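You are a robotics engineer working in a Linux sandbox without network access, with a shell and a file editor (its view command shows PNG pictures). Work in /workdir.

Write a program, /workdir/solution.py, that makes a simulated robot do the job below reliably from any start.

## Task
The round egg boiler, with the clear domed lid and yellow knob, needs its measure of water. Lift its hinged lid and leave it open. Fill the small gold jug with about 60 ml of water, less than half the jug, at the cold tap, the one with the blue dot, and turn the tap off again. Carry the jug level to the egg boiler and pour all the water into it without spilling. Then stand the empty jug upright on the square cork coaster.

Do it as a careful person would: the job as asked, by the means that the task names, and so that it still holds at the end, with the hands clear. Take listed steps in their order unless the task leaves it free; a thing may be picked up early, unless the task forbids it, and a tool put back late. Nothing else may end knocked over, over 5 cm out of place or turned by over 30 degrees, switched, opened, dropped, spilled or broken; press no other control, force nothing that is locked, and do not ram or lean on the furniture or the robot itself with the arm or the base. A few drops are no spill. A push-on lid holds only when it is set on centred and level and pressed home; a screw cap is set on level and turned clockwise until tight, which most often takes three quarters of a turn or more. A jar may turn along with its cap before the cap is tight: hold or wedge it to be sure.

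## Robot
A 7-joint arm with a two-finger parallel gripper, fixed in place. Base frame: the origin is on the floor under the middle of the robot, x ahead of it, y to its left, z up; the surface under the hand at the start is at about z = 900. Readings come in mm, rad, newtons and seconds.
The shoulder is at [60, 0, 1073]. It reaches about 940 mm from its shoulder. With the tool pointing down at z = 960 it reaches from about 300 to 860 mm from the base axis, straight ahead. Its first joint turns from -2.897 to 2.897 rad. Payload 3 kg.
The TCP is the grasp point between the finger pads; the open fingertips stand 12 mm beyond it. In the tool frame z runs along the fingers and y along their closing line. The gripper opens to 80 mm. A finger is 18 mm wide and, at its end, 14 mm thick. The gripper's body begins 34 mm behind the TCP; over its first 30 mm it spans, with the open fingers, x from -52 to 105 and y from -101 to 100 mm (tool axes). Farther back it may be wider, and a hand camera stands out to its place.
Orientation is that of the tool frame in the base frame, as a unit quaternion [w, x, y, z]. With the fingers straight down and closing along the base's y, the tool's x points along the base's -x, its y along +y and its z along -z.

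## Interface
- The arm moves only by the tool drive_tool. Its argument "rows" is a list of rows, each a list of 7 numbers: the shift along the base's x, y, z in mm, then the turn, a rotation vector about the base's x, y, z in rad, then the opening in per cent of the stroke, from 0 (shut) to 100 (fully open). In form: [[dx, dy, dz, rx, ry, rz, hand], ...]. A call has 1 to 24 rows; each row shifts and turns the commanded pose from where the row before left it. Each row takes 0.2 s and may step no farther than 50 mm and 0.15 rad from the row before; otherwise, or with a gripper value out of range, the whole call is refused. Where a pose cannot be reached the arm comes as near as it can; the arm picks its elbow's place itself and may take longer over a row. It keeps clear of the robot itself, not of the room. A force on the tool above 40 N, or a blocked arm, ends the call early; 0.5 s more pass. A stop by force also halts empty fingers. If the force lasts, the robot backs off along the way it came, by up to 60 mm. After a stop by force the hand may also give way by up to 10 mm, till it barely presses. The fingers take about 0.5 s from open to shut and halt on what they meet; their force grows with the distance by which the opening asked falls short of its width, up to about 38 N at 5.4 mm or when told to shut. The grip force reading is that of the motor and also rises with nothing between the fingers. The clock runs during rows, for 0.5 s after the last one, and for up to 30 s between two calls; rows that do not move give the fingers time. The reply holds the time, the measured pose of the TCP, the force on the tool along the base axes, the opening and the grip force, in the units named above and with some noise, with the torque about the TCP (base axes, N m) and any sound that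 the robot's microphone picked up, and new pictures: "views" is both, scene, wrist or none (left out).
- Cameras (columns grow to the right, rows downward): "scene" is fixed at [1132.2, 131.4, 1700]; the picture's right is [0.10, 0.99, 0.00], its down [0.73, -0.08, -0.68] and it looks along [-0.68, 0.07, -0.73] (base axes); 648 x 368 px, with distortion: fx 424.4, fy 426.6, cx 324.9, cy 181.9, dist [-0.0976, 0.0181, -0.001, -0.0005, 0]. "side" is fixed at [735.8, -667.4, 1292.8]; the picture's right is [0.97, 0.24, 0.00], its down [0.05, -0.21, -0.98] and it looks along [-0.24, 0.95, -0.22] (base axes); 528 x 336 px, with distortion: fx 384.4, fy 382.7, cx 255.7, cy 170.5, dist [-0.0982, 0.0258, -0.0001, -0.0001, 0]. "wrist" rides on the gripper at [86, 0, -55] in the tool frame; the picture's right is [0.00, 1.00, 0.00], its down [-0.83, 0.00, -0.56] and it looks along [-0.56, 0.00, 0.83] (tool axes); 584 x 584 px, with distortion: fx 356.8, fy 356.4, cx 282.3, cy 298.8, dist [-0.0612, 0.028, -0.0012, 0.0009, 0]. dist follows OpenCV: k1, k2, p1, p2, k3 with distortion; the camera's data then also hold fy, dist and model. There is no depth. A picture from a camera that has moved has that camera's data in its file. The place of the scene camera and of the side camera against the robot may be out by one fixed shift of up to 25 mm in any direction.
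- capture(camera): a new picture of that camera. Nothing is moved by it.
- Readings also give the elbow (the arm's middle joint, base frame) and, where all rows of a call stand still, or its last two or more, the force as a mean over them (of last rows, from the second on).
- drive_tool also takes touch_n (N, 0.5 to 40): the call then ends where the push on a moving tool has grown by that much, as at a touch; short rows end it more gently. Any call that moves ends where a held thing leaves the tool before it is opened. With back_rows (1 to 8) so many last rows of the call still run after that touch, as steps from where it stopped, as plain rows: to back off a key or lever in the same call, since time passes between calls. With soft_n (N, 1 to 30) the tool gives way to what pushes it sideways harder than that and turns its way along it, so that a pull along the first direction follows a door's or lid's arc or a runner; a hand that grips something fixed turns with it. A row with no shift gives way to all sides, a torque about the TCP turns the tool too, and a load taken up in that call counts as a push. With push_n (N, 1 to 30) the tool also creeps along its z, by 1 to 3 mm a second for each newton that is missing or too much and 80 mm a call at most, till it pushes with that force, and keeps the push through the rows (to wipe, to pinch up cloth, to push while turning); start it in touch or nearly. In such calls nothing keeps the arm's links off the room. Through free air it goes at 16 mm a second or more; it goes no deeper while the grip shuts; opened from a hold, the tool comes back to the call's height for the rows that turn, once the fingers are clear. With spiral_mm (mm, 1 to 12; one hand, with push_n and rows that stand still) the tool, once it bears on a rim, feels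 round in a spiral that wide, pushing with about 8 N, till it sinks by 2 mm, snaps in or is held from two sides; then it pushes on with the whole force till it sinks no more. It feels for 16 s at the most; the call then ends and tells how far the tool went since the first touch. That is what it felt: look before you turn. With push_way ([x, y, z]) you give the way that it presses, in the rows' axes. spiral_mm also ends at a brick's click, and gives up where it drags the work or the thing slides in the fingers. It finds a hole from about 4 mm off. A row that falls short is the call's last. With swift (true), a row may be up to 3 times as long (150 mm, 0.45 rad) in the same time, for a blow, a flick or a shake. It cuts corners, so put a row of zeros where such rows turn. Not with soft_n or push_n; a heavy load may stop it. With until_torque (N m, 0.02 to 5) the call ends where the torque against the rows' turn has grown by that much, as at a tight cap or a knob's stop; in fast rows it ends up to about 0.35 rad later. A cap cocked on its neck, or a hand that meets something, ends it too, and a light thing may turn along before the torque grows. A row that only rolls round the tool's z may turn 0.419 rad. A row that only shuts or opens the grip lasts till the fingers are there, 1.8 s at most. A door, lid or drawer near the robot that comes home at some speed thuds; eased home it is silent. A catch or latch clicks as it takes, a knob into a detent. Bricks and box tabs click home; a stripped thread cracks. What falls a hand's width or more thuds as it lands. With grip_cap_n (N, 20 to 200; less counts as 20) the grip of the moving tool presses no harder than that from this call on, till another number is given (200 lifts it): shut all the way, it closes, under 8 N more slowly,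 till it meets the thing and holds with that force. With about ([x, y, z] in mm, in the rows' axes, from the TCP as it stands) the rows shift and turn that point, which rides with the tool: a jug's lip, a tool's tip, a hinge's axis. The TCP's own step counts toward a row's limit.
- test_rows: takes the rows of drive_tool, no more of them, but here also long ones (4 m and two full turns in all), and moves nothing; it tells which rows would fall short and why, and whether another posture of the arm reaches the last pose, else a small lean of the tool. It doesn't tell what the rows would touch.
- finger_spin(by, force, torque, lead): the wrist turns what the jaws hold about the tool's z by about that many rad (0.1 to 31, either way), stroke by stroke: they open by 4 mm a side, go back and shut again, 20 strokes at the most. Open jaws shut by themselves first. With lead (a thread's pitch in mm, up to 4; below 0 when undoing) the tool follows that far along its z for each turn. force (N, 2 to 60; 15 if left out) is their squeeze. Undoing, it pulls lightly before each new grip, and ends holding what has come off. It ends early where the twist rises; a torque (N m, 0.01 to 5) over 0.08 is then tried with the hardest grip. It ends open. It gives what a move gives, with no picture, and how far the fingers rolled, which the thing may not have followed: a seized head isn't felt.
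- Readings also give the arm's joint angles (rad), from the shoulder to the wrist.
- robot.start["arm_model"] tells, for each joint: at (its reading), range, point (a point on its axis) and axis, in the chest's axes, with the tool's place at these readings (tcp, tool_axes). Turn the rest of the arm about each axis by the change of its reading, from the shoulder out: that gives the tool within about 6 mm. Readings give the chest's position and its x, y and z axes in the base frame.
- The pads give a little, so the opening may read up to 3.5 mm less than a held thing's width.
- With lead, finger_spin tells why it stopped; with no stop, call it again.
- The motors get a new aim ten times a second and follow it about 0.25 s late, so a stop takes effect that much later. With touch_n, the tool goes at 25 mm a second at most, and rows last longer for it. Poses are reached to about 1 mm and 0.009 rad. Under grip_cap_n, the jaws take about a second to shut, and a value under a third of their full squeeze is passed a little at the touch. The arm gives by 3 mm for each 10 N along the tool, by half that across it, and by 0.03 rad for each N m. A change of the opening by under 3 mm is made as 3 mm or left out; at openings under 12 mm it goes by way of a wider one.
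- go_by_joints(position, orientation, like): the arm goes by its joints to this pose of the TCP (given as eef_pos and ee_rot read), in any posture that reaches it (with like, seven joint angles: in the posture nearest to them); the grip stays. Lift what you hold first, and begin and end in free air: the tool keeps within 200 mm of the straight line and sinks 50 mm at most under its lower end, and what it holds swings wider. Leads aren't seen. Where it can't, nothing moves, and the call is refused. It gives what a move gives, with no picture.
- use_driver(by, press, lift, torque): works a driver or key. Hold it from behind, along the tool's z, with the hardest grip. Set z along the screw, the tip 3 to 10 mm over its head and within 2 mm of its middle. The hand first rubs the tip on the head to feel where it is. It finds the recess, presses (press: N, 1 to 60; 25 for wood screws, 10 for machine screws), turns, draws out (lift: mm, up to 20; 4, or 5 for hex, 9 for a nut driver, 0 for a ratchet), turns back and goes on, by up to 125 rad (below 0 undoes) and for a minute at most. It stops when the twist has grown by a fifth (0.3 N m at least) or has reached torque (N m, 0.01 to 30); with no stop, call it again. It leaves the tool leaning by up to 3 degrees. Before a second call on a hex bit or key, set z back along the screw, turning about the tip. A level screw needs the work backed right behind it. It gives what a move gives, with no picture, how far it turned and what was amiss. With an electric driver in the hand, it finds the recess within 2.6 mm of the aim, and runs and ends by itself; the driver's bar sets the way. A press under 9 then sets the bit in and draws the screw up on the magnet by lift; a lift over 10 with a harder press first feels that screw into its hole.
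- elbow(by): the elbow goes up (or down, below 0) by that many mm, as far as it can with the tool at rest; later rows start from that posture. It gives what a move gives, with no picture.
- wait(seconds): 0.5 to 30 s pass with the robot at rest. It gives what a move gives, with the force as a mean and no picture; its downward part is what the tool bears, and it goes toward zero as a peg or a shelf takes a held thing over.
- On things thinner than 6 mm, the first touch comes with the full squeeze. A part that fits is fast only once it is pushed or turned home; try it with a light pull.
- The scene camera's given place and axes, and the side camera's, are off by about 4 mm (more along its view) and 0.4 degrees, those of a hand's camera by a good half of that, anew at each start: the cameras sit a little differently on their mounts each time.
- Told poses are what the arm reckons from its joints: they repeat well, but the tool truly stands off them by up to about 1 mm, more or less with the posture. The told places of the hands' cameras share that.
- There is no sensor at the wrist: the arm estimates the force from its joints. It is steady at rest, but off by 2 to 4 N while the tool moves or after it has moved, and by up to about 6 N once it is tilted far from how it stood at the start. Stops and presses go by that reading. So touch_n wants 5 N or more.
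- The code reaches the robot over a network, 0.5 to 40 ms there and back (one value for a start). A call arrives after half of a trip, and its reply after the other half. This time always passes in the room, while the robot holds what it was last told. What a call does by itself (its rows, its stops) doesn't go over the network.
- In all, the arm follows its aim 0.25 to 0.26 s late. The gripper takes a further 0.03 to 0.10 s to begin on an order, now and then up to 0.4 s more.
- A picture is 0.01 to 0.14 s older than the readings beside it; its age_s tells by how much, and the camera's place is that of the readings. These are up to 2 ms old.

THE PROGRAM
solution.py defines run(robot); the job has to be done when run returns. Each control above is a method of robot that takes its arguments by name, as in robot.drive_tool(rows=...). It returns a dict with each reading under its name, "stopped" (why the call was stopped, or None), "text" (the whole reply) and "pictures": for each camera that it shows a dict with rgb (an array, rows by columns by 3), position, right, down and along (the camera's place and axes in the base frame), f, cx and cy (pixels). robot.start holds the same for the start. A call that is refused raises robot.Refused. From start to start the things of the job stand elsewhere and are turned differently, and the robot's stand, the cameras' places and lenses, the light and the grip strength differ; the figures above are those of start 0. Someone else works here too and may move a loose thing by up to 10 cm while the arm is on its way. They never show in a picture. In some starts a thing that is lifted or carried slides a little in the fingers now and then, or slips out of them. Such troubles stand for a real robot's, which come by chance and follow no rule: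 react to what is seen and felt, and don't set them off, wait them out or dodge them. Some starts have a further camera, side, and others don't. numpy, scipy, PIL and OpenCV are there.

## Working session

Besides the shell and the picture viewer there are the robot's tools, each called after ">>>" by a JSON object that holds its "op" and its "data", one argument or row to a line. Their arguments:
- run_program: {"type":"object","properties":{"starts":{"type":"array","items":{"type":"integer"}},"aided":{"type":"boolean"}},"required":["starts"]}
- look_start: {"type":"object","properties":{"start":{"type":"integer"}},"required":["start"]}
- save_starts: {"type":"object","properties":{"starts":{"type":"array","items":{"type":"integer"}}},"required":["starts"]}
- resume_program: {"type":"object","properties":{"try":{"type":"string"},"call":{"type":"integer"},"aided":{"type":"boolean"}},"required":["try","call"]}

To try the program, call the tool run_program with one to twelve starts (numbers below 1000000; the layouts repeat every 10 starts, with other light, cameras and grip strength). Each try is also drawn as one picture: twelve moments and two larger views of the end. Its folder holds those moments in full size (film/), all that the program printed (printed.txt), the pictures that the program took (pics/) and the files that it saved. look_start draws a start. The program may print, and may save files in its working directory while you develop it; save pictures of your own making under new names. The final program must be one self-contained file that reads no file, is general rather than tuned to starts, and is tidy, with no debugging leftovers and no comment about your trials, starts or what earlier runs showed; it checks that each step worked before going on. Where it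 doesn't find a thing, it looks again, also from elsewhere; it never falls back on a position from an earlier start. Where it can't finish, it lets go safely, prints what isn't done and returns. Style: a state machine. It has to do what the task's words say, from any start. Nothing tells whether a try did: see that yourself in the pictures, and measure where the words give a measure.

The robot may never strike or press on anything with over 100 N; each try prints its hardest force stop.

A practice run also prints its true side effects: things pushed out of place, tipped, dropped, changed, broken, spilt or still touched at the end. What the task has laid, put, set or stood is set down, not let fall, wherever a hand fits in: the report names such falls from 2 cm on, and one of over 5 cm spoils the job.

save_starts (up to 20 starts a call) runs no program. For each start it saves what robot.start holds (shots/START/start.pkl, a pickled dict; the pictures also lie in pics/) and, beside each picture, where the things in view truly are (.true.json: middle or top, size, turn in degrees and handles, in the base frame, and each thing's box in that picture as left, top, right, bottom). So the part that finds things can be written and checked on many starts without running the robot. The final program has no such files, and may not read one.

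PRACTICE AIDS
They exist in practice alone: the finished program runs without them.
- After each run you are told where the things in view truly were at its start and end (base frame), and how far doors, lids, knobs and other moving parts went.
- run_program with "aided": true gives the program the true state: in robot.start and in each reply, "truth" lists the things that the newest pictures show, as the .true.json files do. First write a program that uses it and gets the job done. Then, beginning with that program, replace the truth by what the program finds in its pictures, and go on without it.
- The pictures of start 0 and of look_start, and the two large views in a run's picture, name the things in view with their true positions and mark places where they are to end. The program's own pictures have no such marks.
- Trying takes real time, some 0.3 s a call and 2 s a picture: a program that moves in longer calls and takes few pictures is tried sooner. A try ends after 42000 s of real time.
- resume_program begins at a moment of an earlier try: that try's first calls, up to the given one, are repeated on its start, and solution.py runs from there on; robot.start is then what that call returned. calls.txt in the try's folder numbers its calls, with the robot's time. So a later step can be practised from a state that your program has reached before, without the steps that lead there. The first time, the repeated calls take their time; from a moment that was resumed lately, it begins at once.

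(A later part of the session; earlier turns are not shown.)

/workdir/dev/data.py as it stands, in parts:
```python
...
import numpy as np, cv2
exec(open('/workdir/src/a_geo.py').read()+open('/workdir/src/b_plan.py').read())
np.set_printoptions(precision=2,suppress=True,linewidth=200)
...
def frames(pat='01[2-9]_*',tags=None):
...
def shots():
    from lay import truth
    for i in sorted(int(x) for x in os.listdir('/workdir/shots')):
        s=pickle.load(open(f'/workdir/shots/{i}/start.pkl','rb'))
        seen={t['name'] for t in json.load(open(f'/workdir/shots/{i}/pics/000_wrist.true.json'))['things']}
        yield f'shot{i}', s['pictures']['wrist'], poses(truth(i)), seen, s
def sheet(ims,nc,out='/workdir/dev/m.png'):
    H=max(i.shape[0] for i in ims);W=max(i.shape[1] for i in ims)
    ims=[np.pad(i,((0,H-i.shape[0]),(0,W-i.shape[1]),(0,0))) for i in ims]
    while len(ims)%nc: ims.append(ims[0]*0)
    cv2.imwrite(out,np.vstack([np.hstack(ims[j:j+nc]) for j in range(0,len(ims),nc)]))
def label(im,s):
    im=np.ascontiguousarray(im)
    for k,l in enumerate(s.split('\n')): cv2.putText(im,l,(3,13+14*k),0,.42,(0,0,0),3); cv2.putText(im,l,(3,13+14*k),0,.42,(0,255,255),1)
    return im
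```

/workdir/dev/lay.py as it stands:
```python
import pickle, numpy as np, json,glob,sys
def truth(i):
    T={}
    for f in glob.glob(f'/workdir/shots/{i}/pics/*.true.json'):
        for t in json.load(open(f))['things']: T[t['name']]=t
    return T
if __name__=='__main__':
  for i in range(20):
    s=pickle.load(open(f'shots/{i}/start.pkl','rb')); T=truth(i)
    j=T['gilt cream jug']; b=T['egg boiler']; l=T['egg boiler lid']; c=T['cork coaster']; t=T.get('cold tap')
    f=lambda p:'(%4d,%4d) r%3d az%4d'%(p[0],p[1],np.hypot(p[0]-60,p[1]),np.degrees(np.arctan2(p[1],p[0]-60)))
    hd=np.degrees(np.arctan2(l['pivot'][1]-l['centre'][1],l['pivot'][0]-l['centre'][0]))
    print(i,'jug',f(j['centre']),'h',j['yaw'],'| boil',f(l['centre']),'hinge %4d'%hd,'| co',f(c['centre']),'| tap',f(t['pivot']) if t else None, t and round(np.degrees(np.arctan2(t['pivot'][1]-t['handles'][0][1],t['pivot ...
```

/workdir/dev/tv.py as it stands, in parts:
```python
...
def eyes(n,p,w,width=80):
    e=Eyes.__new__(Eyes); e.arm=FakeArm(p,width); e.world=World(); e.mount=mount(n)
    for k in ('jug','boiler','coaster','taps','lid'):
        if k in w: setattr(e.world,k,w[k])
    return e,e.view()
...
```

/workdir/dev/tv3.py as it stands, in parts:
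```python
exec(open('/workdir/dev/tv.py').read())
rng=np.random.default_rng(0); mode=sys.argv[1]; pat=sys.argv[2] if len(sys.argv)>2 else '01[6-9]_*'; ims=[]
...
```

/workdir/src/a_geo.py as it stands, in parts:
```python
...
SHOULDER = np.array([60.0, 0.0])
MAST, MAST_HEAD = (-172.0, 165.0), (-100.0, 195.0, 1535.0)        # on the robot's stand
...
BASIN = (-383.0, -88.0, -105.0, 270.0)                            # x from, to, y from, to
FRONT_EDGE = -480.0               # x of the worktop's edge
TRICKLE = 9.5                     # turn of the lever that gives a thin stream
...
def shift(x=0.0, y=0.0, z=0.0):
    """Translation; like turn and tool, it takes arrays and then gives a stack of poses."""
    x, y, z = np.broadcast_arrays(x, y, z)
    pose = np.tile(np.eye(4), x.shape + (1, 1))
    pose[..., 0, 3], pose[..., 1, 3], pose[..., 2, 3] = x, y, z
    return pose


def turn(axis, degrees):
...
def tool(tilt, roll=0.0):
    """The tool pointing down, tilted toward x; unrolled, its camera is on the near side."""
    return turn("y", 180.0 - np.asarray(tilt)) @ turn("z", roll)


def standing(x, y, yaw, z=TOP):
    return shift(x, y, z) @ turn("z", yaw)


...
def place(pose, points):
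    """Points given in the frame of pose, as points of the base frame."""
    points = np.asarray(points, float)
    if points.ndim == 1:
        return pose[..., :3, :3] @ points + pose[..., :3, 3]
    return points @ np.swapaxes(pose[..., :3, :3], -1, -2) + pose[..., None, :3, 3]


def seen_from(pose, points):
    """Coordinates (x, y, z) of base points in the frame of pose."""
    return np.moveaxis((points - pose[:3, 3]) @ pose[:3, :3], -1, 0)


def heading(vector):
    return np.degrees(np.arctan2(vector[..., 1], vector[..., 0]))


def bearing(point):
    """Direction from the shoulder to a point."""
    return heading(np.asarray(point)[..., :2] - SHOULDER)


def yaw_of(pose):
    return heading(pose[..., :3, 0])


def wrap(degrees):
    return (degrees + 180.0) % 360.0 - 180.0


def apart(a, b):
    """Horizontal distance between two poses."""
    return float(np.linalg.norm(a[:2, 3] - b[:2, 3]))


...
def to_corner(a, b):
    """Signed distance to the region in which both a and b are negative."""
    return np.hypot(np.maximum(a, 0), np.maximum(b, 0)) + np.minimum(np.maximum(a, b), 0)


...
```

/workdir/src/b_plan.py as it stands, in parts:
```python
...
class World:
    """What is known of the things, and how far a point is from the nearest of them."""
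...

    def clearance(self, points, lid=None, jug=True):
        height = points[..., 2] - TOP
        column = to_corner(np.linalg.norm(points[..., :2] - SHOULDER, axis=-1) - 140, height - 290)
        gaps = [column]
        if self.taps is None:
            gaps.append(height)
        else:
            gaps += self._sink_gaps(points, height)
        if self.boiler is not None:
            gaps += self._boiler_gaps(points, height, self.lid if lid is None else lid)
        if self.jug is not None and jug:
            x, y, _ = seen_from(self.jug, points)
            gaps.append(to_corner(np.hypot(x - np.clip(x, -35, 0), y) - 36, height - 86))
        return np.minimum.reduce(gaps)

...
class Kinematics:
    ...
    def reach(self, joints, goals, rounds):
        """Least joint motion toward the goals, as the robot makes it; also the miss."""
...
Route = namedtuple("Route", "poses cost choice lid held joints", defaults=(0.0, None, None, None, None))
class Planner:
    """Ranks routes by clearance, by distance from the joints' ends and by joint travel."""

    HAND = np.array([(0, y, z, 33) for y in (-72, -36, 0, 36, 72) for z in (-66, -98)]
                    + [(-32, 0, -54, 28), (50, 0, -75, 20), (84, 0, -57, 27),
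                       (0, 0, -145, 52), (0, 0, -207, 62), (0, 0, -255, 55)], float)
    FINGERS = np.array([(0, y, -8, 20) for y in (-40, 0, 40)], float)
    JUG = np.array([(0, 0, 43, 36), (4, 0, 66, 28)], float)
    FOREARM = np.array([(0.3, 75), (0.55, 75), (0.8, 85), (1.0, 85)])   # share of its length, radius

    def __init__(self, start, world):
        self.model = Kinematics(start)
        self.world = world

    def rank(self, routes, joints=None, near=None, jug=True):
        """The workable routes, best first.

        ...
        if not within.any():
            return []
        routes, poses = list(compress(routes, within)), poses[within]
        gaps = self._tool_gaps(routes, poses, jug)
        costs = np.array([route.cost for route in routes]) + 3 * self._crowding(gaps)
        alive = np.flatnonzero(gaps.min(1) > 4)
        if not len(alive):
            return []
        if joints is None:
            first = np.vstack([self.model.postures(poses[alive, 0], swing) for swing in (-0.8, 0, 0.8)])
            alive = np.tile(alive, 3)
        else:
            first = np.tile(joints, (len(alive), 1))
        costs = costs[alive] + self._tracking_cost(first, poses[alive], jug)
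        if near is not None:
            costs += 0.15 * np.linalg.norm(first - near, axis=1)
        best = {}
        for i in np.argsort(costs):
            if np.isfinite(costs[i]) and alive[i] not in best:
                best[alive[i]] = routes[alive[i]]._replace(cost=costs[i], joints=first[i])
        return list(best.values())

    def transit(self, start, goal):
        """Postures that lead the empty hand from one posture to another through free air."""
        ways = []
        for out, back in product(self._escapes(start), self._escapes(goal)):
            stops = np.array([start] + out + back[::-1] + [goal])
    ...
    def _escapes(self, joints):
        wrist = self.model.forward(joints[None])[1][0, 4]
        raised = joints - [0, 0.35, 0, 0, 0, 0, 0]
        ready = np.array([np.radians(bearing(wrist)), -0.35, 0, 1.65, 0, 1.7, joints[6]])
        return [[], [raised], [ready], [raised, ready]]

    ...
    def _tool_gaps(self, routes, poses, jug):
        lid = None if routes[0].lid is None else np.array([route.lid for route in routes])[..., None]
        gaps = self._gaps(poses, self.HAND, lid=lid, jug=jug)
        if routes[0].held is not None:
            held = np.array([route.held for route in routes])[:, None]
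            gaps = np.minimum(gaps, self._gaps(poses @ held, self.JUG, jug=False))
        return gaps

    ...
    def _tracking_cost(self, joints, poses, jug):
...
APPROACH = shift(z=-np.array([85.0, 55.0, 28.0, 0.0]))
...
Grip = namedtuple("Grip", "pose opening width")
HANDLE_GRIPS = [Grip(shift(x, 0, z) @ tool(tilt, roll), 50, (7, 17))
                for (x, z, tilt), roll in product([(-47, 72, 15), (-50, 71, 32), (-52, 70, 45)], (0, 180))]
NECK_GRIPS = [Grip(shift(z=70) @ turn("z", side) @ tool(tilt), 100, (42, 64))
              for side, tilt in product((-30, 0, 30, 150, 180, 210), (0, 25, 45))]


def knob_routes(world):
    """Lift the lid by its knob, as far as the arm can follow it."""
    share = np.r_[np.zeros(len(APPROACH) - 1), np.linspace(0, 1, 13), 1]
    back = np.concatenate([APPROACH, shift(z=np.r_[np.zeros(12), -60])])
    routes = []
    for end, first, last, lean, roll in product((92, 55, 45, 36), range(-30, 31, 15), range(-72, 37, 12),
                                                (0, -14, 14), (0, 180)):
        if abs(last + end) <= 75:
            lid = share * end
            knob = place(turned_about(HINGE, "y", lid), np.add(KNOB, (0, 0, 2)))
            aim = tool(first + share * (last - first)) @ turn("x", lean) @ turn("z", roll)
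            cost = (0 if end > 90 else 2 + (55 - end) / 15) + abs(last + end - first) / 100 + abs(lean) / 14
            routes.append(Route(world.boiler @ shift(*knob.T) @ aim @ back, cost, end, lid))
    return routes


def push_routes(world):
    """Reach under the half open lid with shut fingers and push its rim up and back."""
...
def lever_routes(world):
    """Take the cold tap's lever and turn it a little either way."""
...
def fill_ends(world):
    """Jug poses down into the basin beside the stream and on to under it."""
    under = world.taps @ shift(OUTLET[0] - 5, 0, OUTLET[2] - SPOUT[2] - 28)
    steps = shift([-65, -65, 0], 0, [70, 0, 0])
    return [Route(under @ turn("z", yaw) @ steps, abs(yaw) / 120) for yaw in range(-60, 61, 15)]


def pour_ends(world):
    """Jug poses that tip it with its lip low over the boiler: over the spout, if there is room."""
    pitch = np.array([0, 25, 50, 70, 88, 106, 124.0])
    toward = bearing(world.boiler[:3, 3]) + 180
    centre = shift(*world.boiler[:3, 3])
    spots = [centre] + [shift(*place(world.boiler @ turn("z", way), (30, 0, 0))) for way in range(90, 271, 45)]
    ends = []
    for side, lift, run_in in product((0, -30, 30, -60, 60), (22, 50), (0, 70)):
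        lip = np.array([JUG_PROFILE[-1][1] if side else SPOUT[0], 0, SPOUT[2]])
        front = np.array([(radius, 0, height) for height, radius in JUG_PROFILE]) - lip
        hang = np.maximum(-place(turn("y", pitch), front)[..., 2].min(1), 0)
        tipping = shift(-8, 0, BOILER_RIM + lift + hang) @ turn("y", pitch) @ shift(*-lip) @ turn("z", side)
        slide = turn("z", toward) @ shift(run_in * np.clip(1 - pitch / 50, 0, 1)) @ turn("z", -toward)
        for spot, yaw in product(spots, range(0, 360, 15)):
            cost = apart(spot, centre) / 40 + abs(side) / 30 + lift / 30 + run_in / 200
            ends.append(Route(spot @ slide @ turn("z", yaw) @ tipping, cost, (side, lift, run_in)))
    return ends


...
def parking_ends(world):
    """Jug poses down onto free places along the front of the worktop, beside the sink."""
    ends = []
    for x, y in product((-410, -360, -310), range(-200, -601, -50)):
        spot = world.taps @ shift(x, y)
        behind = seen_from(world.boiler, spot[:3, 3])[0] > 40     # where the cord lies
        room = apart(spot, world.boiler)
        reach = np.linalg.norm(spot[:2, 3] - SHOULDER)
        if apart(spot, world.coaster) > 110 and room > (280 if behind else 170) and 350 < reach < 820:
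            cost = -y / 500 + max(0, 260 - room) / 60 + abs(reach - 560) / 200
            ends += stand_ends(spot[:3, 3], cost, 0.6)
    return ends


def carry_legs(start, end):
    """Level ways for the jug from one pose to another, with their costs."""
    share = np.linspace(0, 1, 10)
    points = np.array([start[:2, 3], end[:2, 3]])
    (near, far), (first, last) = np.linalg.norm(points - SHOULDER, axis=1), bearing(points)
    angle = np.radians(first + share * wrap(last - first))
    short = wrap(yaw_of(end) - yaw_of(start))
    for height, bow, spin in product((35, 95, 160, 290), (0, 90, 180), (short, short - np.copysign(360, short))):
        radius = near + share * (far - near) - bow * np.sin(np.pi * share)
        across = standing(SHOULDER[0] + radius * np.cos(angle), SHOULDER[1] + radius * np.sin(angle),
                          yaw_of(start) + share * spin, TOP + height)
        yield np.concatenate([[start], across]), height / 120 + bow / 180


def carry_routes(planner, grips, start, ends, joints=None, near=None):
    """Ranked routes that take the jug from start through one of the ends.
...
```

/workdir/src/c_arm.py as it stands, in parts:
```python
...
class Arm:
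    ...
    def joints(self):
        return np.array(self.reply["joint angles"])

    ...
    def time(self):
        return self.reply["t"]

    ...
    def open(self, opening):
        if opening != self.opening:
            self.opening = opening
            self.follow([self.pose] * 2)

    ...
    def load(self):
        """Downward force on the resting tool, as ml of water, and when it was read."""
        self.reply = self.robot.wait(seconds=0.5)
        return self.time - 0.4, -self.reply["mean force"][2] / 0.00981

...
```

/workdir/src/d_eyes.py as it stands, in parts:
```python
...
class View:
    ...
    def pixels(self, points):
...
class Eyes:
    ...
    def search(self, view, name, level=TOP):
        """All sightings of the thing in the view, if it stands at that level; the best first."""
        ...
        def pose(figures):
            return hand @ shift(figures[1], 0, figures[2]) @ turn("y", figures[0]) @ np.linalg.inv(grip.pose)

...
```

```bash
cd /workdir; python3 - <<'E'
s=open('src/b_plan.py').read()
def rep(a,b):
    global s
    assert s.count(a)==1,(s.count(a),a)
    s=s.replace(a,b)
rep('''        column = to_corner(np.linalg.norm(points[..., :2] - SHOULDER, axis=-1) - 140, height - 290)
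        gaps = [column]
''','''        gaps = [to_corner(np.linalg.norm(points[..., :2] - SHOULDER, axis=-1) - 140, height - 290),
                to_corner(np.linalg.norm(points[..., :2] - MAST, axis=-1) - 25, height - 680),
                np.linalg.norm(points - MAST_HEAD, axis=-1) - 65]
''')
rep('''    def clearance(self, points, lid=None, jug=True):
''','''    def on_worktop(self, points):
        x = seen_from(self.taps, points)[0]
        return (x > FRONT_EDGE) & (x < 20)

    def clearance(self, points, lid=None, jug=True):
''')
rep('''    FOREARM = np.array([(0.3, 75), (0.55, 75), (0.8, 85), (1.0, 85)])   # share of its length, radius''',
'''    # Along the forearm: share of its length, radius.
    FOREARM = np.array([(0, 90), (0.3, 75), (0.55, 75), (0.8, 85), (1.0, 85)])''')
rep('''        costs = costs[alive] + self._tracking_cost(first, poses[alive], jug)
''','''        costs = costs[alive] + self._tracking_cost(first, poses[alive], jug) + 0.3 * np.abs(first[:, 2])
''')
rep('''        ready = np.array([np.radians(bearing(wrist)), -0.35, 0, 1.65, 0, 1.7, joints[6]])''','''        ready = np.array([np.radians(min(bearing(wrist), 80)), -0.35, 0, 1.65, 0, 1.7, joints[6]])''')
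rep('''NECK_GRIPS = [Grip(shift(z=70) @ turn("z", side) @ tool(tilt), 100, (42, 64))
              for side, tilt in product((-30, 0, 30, 150, 180, 210), (0, 25, 45))]
''','''NECK_GRIPS = [Grip(shift(z=70) @ turn("z", side) @ tool(tilt) @ shift(z=-tilt / 9), 100, (42, 66))
              for side, tilt in [*product(range(-48, 49, 24), (0, 25)),
                                 *product(range(132, 229, 24), (0, 25, 45, 58))]]
''')
rep('''        if abs(last + end) <= 75:
            lid = share * end
''','''        if abs(last + end) <= 75:
            lid = world.lid + share * (end - world.lid)
''')
rep('''            cost = -y / 500 + max(0, 260 - room) / 60 + abs(reach - 560) / 200
''','''            cost = -y / 500 + max(0, 260 - room) / 60 + abs(reach - 560) / 200 + max(0, -360 - x) / 80
''')
rep('''def carry_legs(start, end):''','''def carry_legs(world, start, end):''')
rep('''        yield np.concatenate([[start], across]), height / 120 + bow / 180
''','''        over_floor = 1 - world.on_worktop(across[:, :3, 3]).mean()
        yield across, height / 120 + bow / 180 + over_floor
''')
a=s.index('    routes = []\n    for grip in grips:')
s=s[:a]+'''    if joints is None:
        approaches = [Route(start @ grip.pose @ APPROACH, 0.0, grip) for grip in grips]
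        approaches = planner.rank(approaches, jug=False)[:8]
    else:
        approaches = [Route(np.zeros((0, 4, 4)), 0.0, grip) for grip in grips]
    routes = []
    for approach in approaches:
        grip = approach.choice
        held = np.linalg.inv(grip.pose)
        goals = [Route(end.poses @ grip.pose, end.cost, end, held=held) for end in ends]
        for end in [goal.choice for goal in planner.rank(goals, jug=False)[:12]]:
            for leg, cost in carry_legs(planner.world, start, end.poses[0]):
                poses = np.concatenate([approach.poses, leg @ grip.pose, end.poses @ grip.pose])
                routes.append(Route(poses, end.cost + cost, (grip, leg, end.poses), held=held))
    return planner.rank(routes, joints, near, jug=False)


'''
s=s.replace('''ends.append(Route(spot @ slide @ turn("z", yaw) @ tipping, cost, (side, lift, run_in)))''','''ends.append(Route(spot @ slide @ turn("z", yaw) @ tipping, cost))''')
open('src/b_plan.py','w').write(s.rstrip('\n')+'\n\n\n')
E
cat > dev/tp.py <<'E'
import sys,time,pickle; sys.path.insert(0,'/workdir/dev')
import numpy as np
exec(open('/workdir/src/a_geo.py').read()+open('/workdir/src/b_plan.py').read())
from lay import truth
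np.set_printoptions(precision=2,suppress=True,linewidth=200)
TAPS={0:(648,506,45),1:(100,816,90),2:(100,816,90),3:(710,-303,0),4:(507,790,45),5:(50,766,90),6:(295,861,45),7:(507,790,45),8:(150,766,90),9:(766,-350,0)}
def world(i):
    T=truth(i); w=World(); j=T['gilt cream jug']; l=T['egg boiler lid']; c=T['cork coaster']
    y=j['yaw']+180; w.jug=standing(j['centre'][0],j['centre'][1],y)@shift(17.5)
    w.boiler=standing(*l['centre'][:2],heading(np.subtract(l['pivot'],l['centre']))); w.coaster=standing(*c['centre'][:2],c['yaw'])
    w.taps=standing(*TAPS[i%10]); return w
def gd(g): 
    z=g.pose[:3,2]; return 'tilt%d roll%d side%d'%(round(np.degrees(np.arccos(-z[2]))),0 if g.pose[2,0]<=1e-6 else 180,heading(z))
if __name__=='__main__':
  for i in map(int,sys.argv[1:]):
    st=pickle.load(open(f'/workdir/shots/{i}/start.pkl','rb')); w=world(i); P=Planner(st,w); print('=== L',i,'in tap frame: boiler',seen_from(w.taps,w.boiler[:3,3])[:2].round(),'jug',seen_from(w.taps,w.jug[:3,3])[:2].round(),'coaster',seen_from(w.taps,w.coaster[:3,3])[:2].round())
    t=time.time(); r=P.rank(knob_routes(w)); o=['knob',len(r),r and (round(r[0].cost,1),r[0].choice)]
    if r and r[0].choice<90:
        w.lid=r[0].choice; r=P.rank(push_routes(w)); o+=['push',len(r),r and round(r[0].cost,1)]
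    w.lid=91
    r=P.rank(lever_routes(w)); o+=['lever',len(r),r and round(r[0].cost,1)]
    r=carry_routes(P,HANDLE_GRIPS,w.jug,fill_ends(w)); o+=['fill',len(r),r and (round(r[0].cost,1),gd(r[0].choice[0]))]
    if not r:
        r=carry_routes(P,NECK_GRIPS,w.jug,parking_ends(w)); o+=['neck',len(r),r and (round(r[0].cost,1),gd(r[0].choice[0]))]
        if not r: print(*o); continue
        w.jug=r[0].choice[2][-1]; r=carry_routes(P,HANDLE_GRIPS,w.jug,fill_ends(w)); o+=['fill',len(r),r and (round(r[0].cost,1),gd(r[0].choice[0]))]
    q=r[0].joints[None]
    for p in r[0].poses: q=P.model.reach(q,p[None],3)[0]
    g,_,e=r[0].choice; q=P.model.reach(q,(e[0]@g.pose)[None],6)[0]
    r=carry_routes(P,[g],e[0],parking_ends(w),q[0]); w.jug=r[0].choice[2][-1]; o+=['park',len(r),round(r[0].cost,1),seen_from(w.taps,w.jug[:3,3])[:2]]
    r=carry_routes(P,HANDLE_GRIPS,w.jug,pour_ends(w)); o+=['pour',len(r),r and (round(r[0].cost,1),gd(r[0].choice[0]),r[0].choice[1][1,2,3])]
    print(*o,round(time.time()-t,1))
E
export OMP_NUM_THREADS=1; python3 dev/tp.py 0 1 2 3 4 > /tmp/a & python3 dev/tp.py 5 6 7 8 9 > /tmp/b; wait; cat /tmp/a /tmp/b | sed 's/np.float64//g'
```

```text
=== L 0 in tap frame: boiler [-173. -293.] jug [-314. -465.] coaster [-441. -201.]
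knob 126 ((4.4), 45) push 35 1.2 lever 21 1.1 fill 0 [] neck 854 ((4.4), 'tilt0 roll0 side-48') fill 55 ((3.4), 'tilt32 roll0 side0') park 82 4.6 [-410. -350.] pour 202 ((6.2), 'tilt32 roll0 side0', (995.0)) 13.0
=== L 1 in tap frame: boiler [-200. -265.] jug [-379. -359.] coaster [-388. -216.]
knob 70 ((4.4), 45) push 50 1.4 lever 16 1.1 fill 102 ((3.5), 'tilt32 roll0 side0') park 86 5.0 [-360. -450.] pour 256 ((5.6), 'tilt32 roll0 side0', (995.0)) 6.4
=== L 2 in tap frame: boiler [-170. -251.] jug [-422. -337.] coaster [-367. -192.]
knob 521 ((1.8), 92) lever 5 2.5 fill 36 ((3.4), 'tilt32 roll0 side0') park 61 5.5 [-360. -450.] pour 242 ((7.1), 'tilt45 roll0 side0', (995.0)) 5.4
=== L 3 in tap frame: boiler [-145. -280.] jug [-435. -391.] coaster [-452. -224.]
knob 11 ((5.3), 36) push 16 2.2 lever 20 1.1 fill 127 ((3.0), 'tilt32 roll0 side0') park 90 4.6 [-310. -200.] pour 215 ((6.0), 'tilt15 roll0 side0', (995.0)) 5.8
=== L 4 in tap frame: boiler [-119. -478.] jug [-412. -506.] coaster [-436. -331.]
knob 12 ((5.8), 36) push 10 2.0 lever 12 1.1 fill 125 ((3.3), 'tilt32 roll0 side0') park 106 3.2 [-310. -200.] pour 246 ((6.6), 'tilt32 roll0 side0', (995.0)) 4.9
=== L 5 in tap frame: boiler [-181. -489.] jug [-370. -502.] coaster [-380. -183.]
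knob 311 ((1.7), 92) lever 21 1.1 fill 55 ((3.7), 'tilt32 roll0 side0') park 106 4.8 [-410. -450.] pour 71 ((8.0), 'tilt32 roll0 side0', (995.0)) 3.9
=== L 6 in tap frame: boiler [-117. -483.] jug [-359. -345.] coaster [-466. -251.]
knob 158 ((4.1), 45) push 36 1.2 lever 13 1.1 fill 99 ((3.5), 'tilt32 roll0 side0') park 108 4.2 [-310. -200.] pour 416 ((5.3), 'tilt32 roll0 side0', (995.0)) 9.4
=== L 7 in tap frame: boiler [-214. -402.] jug [-527. -482.] coaster [-431. -259.]
knob 374 ((3.6), 55) push 74 1.0 lever 12 1.1 fill 112 ((3.1), 'tilt45 roll180 side0') park 80 3.7 [-310. -200.] pour 227 ((6.7), 'tilt15 roll0 side0', (995.0)) 6.9
=== L 8 in tap frame: boiler [-164. -361.] jug [-255. -535.] coaster [-449. -314.]
knob 32 ((5.3), 36) push 20 2.9 lever 21 1.1 fill 102 ((3.5), 'tilt32 roll0 side0') park 102 3.8 [-360. -200.] pour 323 ((5.4), 'tilt45 roll0 side0', (995.0)) 6.6
=== L 9 in tap frame: boiler [-239. -218.] jug [-378. -463.] coaster [-433. -246.]
knob 28 ((4.7), 36) push 18 2.2 lever 16 1.1 fill 0 [] neck 0 []
```

```bash
cd /workdir; cat > dev/t6.py <<'E'
exec(open('/workdir/dev/tv.py').read())
ims=[]
for n,p,w,seen,r in list(frames('01[6-9]_*',{'survey','taps'}))+list(shots()):
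    e,v=eyes(n,p,w); s=e.search(v,'taps')
    if s and ('27' in n or '25' in n or '23' in n or n in('shot7','shot17','shot5','shot15')): print(n,s[0].pose[:2,3],yaw_of(s[0].pose))
    if s and n.endswith('survey') and len(ims)<8 and n[:11] not in [i[0] for i in ims]:
        im=p['rgb'][...,::-1].copy()
        for x,c in ((-480,(0,0,255)),(-520,(0,255,0)),(0,(255,0,0)),(60,(255,255,0))):
            cv2.polylines(im,[np.int32(v.pixels(place(s[0].pose,[(x,y,0) for y in range(-700,400,20)])))],False,c,1)
        ims.append((n[:11],label(cv2.resize(im,(400,400)),n)))
sheet([i[1] for i in ims],4)
E
python3 dev/t6.py; ls runs/019_start27 runs/017_start27
```

```text
017_start23/004_taps [ 715.82 -298.57] -0.09366453069398517
017_start25/001_survey [ 49.56 762.21] 90.21435678234793
runs/017_start27:
000_survey.pkl
001_survey.pkl
calls.txt
film
film.png
pics
printed.txt
solution.py

runs/019_start27:
000_m.pkl
001_m.pkl
calls.txt
film
film.png
pics
printed.txt
solution.py
```

View /workdir/dev/m.png

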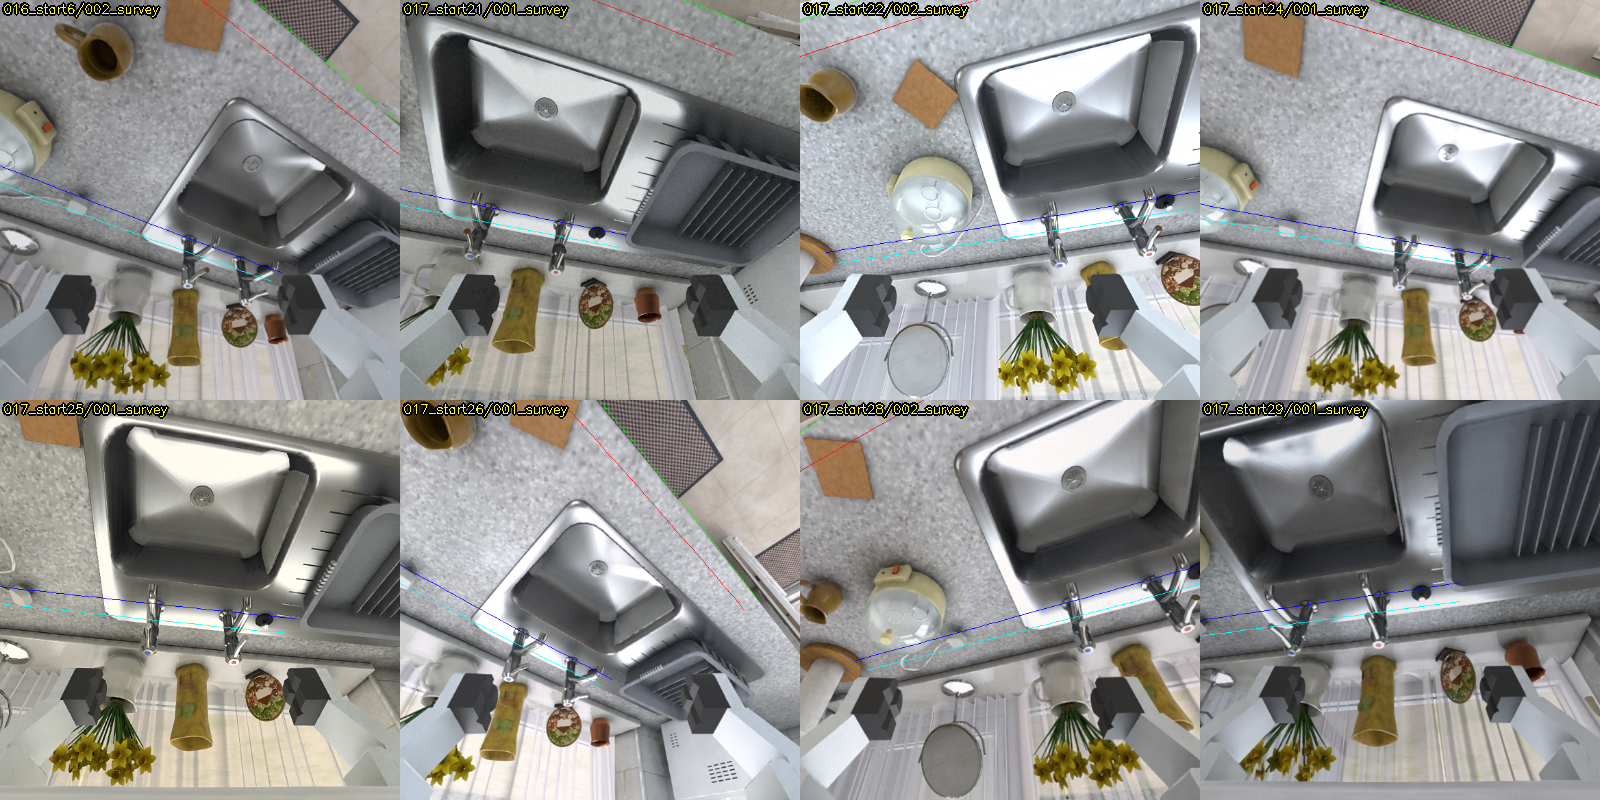

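```bash
cd /workdir; sed -i 's/^FRONT_EDGE = -480.0 /FRONT_EDGE = -520.0 /' src/a_geo.py; sed -i 's/ + max(0, -360 - x) \/ 80//' src/b_plan.py; sed -i 's/3:(710,-303,0)/3:(716,-300,0)/; s/7:(507,790,45)/7:(436,720,45)/' dev/tp.py
cat > dev/t7.py <<'E'
exec(open('/workdir/dev/tp.py').read().split("if __name__")[0])
st=pickle.load(open(f'/workdir/shots/9/start.pkl','rb')); w=world(9); w.lid=92; P=Planner(st,w)
print(w.jug[:2,3],yaw_of(w.jug),bearing(w.jug[:3,3]),np.linalg.norm(w.jug[:2,3]-SHOULDER))
for g in NECK_GRIPS:
    r=Route(w.jug@g.pose@APPROACH); poses=r.poses[None]
    span=np.linalg.norm(place(poses,(0,0,-207))-P.model.points[0],axis=-1).max()
    if span<830: print(gd(g),round(span),P._tool_gaps([r],poses,False),len(P.rank([r],jug=False)))
E
python3 dev/t7.py; grep -n "carry" runs/017_start29/printed.txt; python3 -c "
import pickle,numpy as np
np.set_printoptions(precision=2,suppress=True)
print(pickle.load(open('/workdir/runs/017_start29/018_lifted.pkl','rb'))['grip'])"
```

```text
[ 388.5  -812.69] 1.0 -67.99106642376984 876.5745740874557
tilt25 roll0 side-48 799 [[138.71 111.52  87.05  61.68]] 1
tilt25 roll0 side-24 821 [[138.71 111.52  87.05  61.68]] 0
tilt45 roll0 side-131 821 [[14.79 21.8  24.43 27.44]] 0
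tilt58 roll0 side-131 811 [[-16.9   -5.99   3.83   5.38]] 0
5:carry None 5.013396012054998
13:carry None 3.328041310344647
15:carry None 5.395399328988265
21:carry (30, 22, 0) 5.278216000997875
23:carry None 2.3806246302447107
[[-0.61  0.5   0.61  0.  ]
 [ 0.35  0.87 -0.35  0.  ]
 [-0.71  0.   -0.71 70.  ]
 [ 0.    0.    0.    1.  ]]
```

```bash
cd /workdir; python3 - <<'E'
s=open('src/b_plan.py').read()
a=s.index('NECK_GRIPS = '); b=s.index('def knob_routes')
s=s[:a]+'''NECK_GRIPS = [Grip(shift(z=70) @ turn("z", end + side) @ tool(tilt, roll) @ shift(z=-tilt / 9), 100, (42, 66))
              for end, side, tilt, roll in product((0, 180), range(-48, 49, 24), (0, 25, 45, 58), (0, 180))
              if tilt < 40 or abs(end + side) > 40]               # else the palm meets the handle


'''+s[b:]
open('src/b_plan.py','w').write(s)
E
cat > dev/t8.py <<'E'
exec(open('/workdir/dev/tp.py').read().split("if __name__")[0])
rng=np.random.default_rng(int(sys.argv[1]))
for i in map(int,sys.argv[2:]):
    st=pickle.load(open(f'/workdir/shots/{i}/start.pkl','rb')); w=world(i); w.lid=92; P=Planner(st,w); j0=w.jug; o=[]
    for k in range(10):
        while True:
            a=rng.uniform(0,6.28); d=rng.uniform(40,100); w.jug=shift(d*np.cos(a),d*np.sin(a))@j0@turn('z',rng.uniform(-20,20))
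            if apart(w.jug,w.boiler)>135 and apart(w.jug,w.coaster)>95 and seen_from(w.taps,w.jug[:3,3])[0]>-480: break
        if carry_routes(P,HANDLE_GRIPS,w.jug,fill_ends(w)): o.append('H'); continue
        t=time.time(); r=carry_routes(P,NECK_GRIPS,w.jug,parking_ends(w))
        o.append('N' if r else 'X(r%d y%d b%d)'%(np.linalg.norm(w.jug[:2,3]-SHOULDER),wrap(yaw_of(w.jug)-bearing(w.jug[:3,3])),apart(w.jug,w.boiler)))
    print(i,'r0 %d'%np.linalg.norm(j0[:2,3]-SHOULDER),'yaw %d'%wrap(yaw_of(j0)-bearing(j0[:3,3])),*o,flush=True)
E
export OMP_NUM_THREADS=1; (python3 dev/tp.py 9 7 3; python3 dev/t8.py 0 0 1 2 3 ) > /tmp/a & python3 dev/t8.py 0 4 5 6 7 8 9 > /tmp/b; wait; cat /tmp/a /tmp/b | sed 's/np.float64//g'
```

```text
=== L 9 in tap frame: boiler [-239. -218.] jug [-378. -463.] coaster [-433. -246.]
knob 28 ((4.7), 36) push 18 2.2 lever 16 1.1 fill 0 [] neck 177 ((5.1), 'tilt45 roll0 side-48') fill 67 ((3.3), 'tilt32 roll0 side0') park 58 5.5 [-410. -400.] pour 254 ((5.6), 'tilt45 roll0 side0', (995.0)) 5.2
=== L 7 in tap frame: boiler [-115. -403.] jug [-427. -483.] coaster [-332. -260.]
knob 214 ((3.6), 55) push 74 1.0 lever 20 1.1 fill 98 ((2.8), 'tilt45 roll180 side0') park 52 4.6 [-410. -550.] pour 261 ((6.8), 'tilt15 roll0 side0', (995.0)) 6.3
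=== L 3 in tap frame: boiler [-151. -283.] jug [-441. -394.] coaster [-458. -227.]
knob 11 ((5.3), 36) push 16 2.2 lever 20 1.1 fill 123 ((3.0), 'tilt32 roll0 side0') park 94 4.2 [-410. -350.] pour 251 ((6.1), 'tilt45 roll0 side0', (995.0)) 4.5
0 r0 696 yaw 121 H X(r783 y137 b239) N N N N H N N N
1 r0 592 yaw 72 H H H H H H H H H H
2 r0 545 yaw 108 H H H H H H H H H H
3 r0 726 yaw 84 H H H N H N N H H H
4 r0 532 yaw 133 H N H H H H H H N H
5 r0 631 yaw 109 H H H H N H H H H N
6 r0 427 yaw 75 H H H H H H H H H H
7 r0 422 yaw -78 N H H H H H H H H H
8 r0 807 yaw 48 H H H H H H H H H H
9 r0 876 yaw 68 N H N N N N H N N H
```

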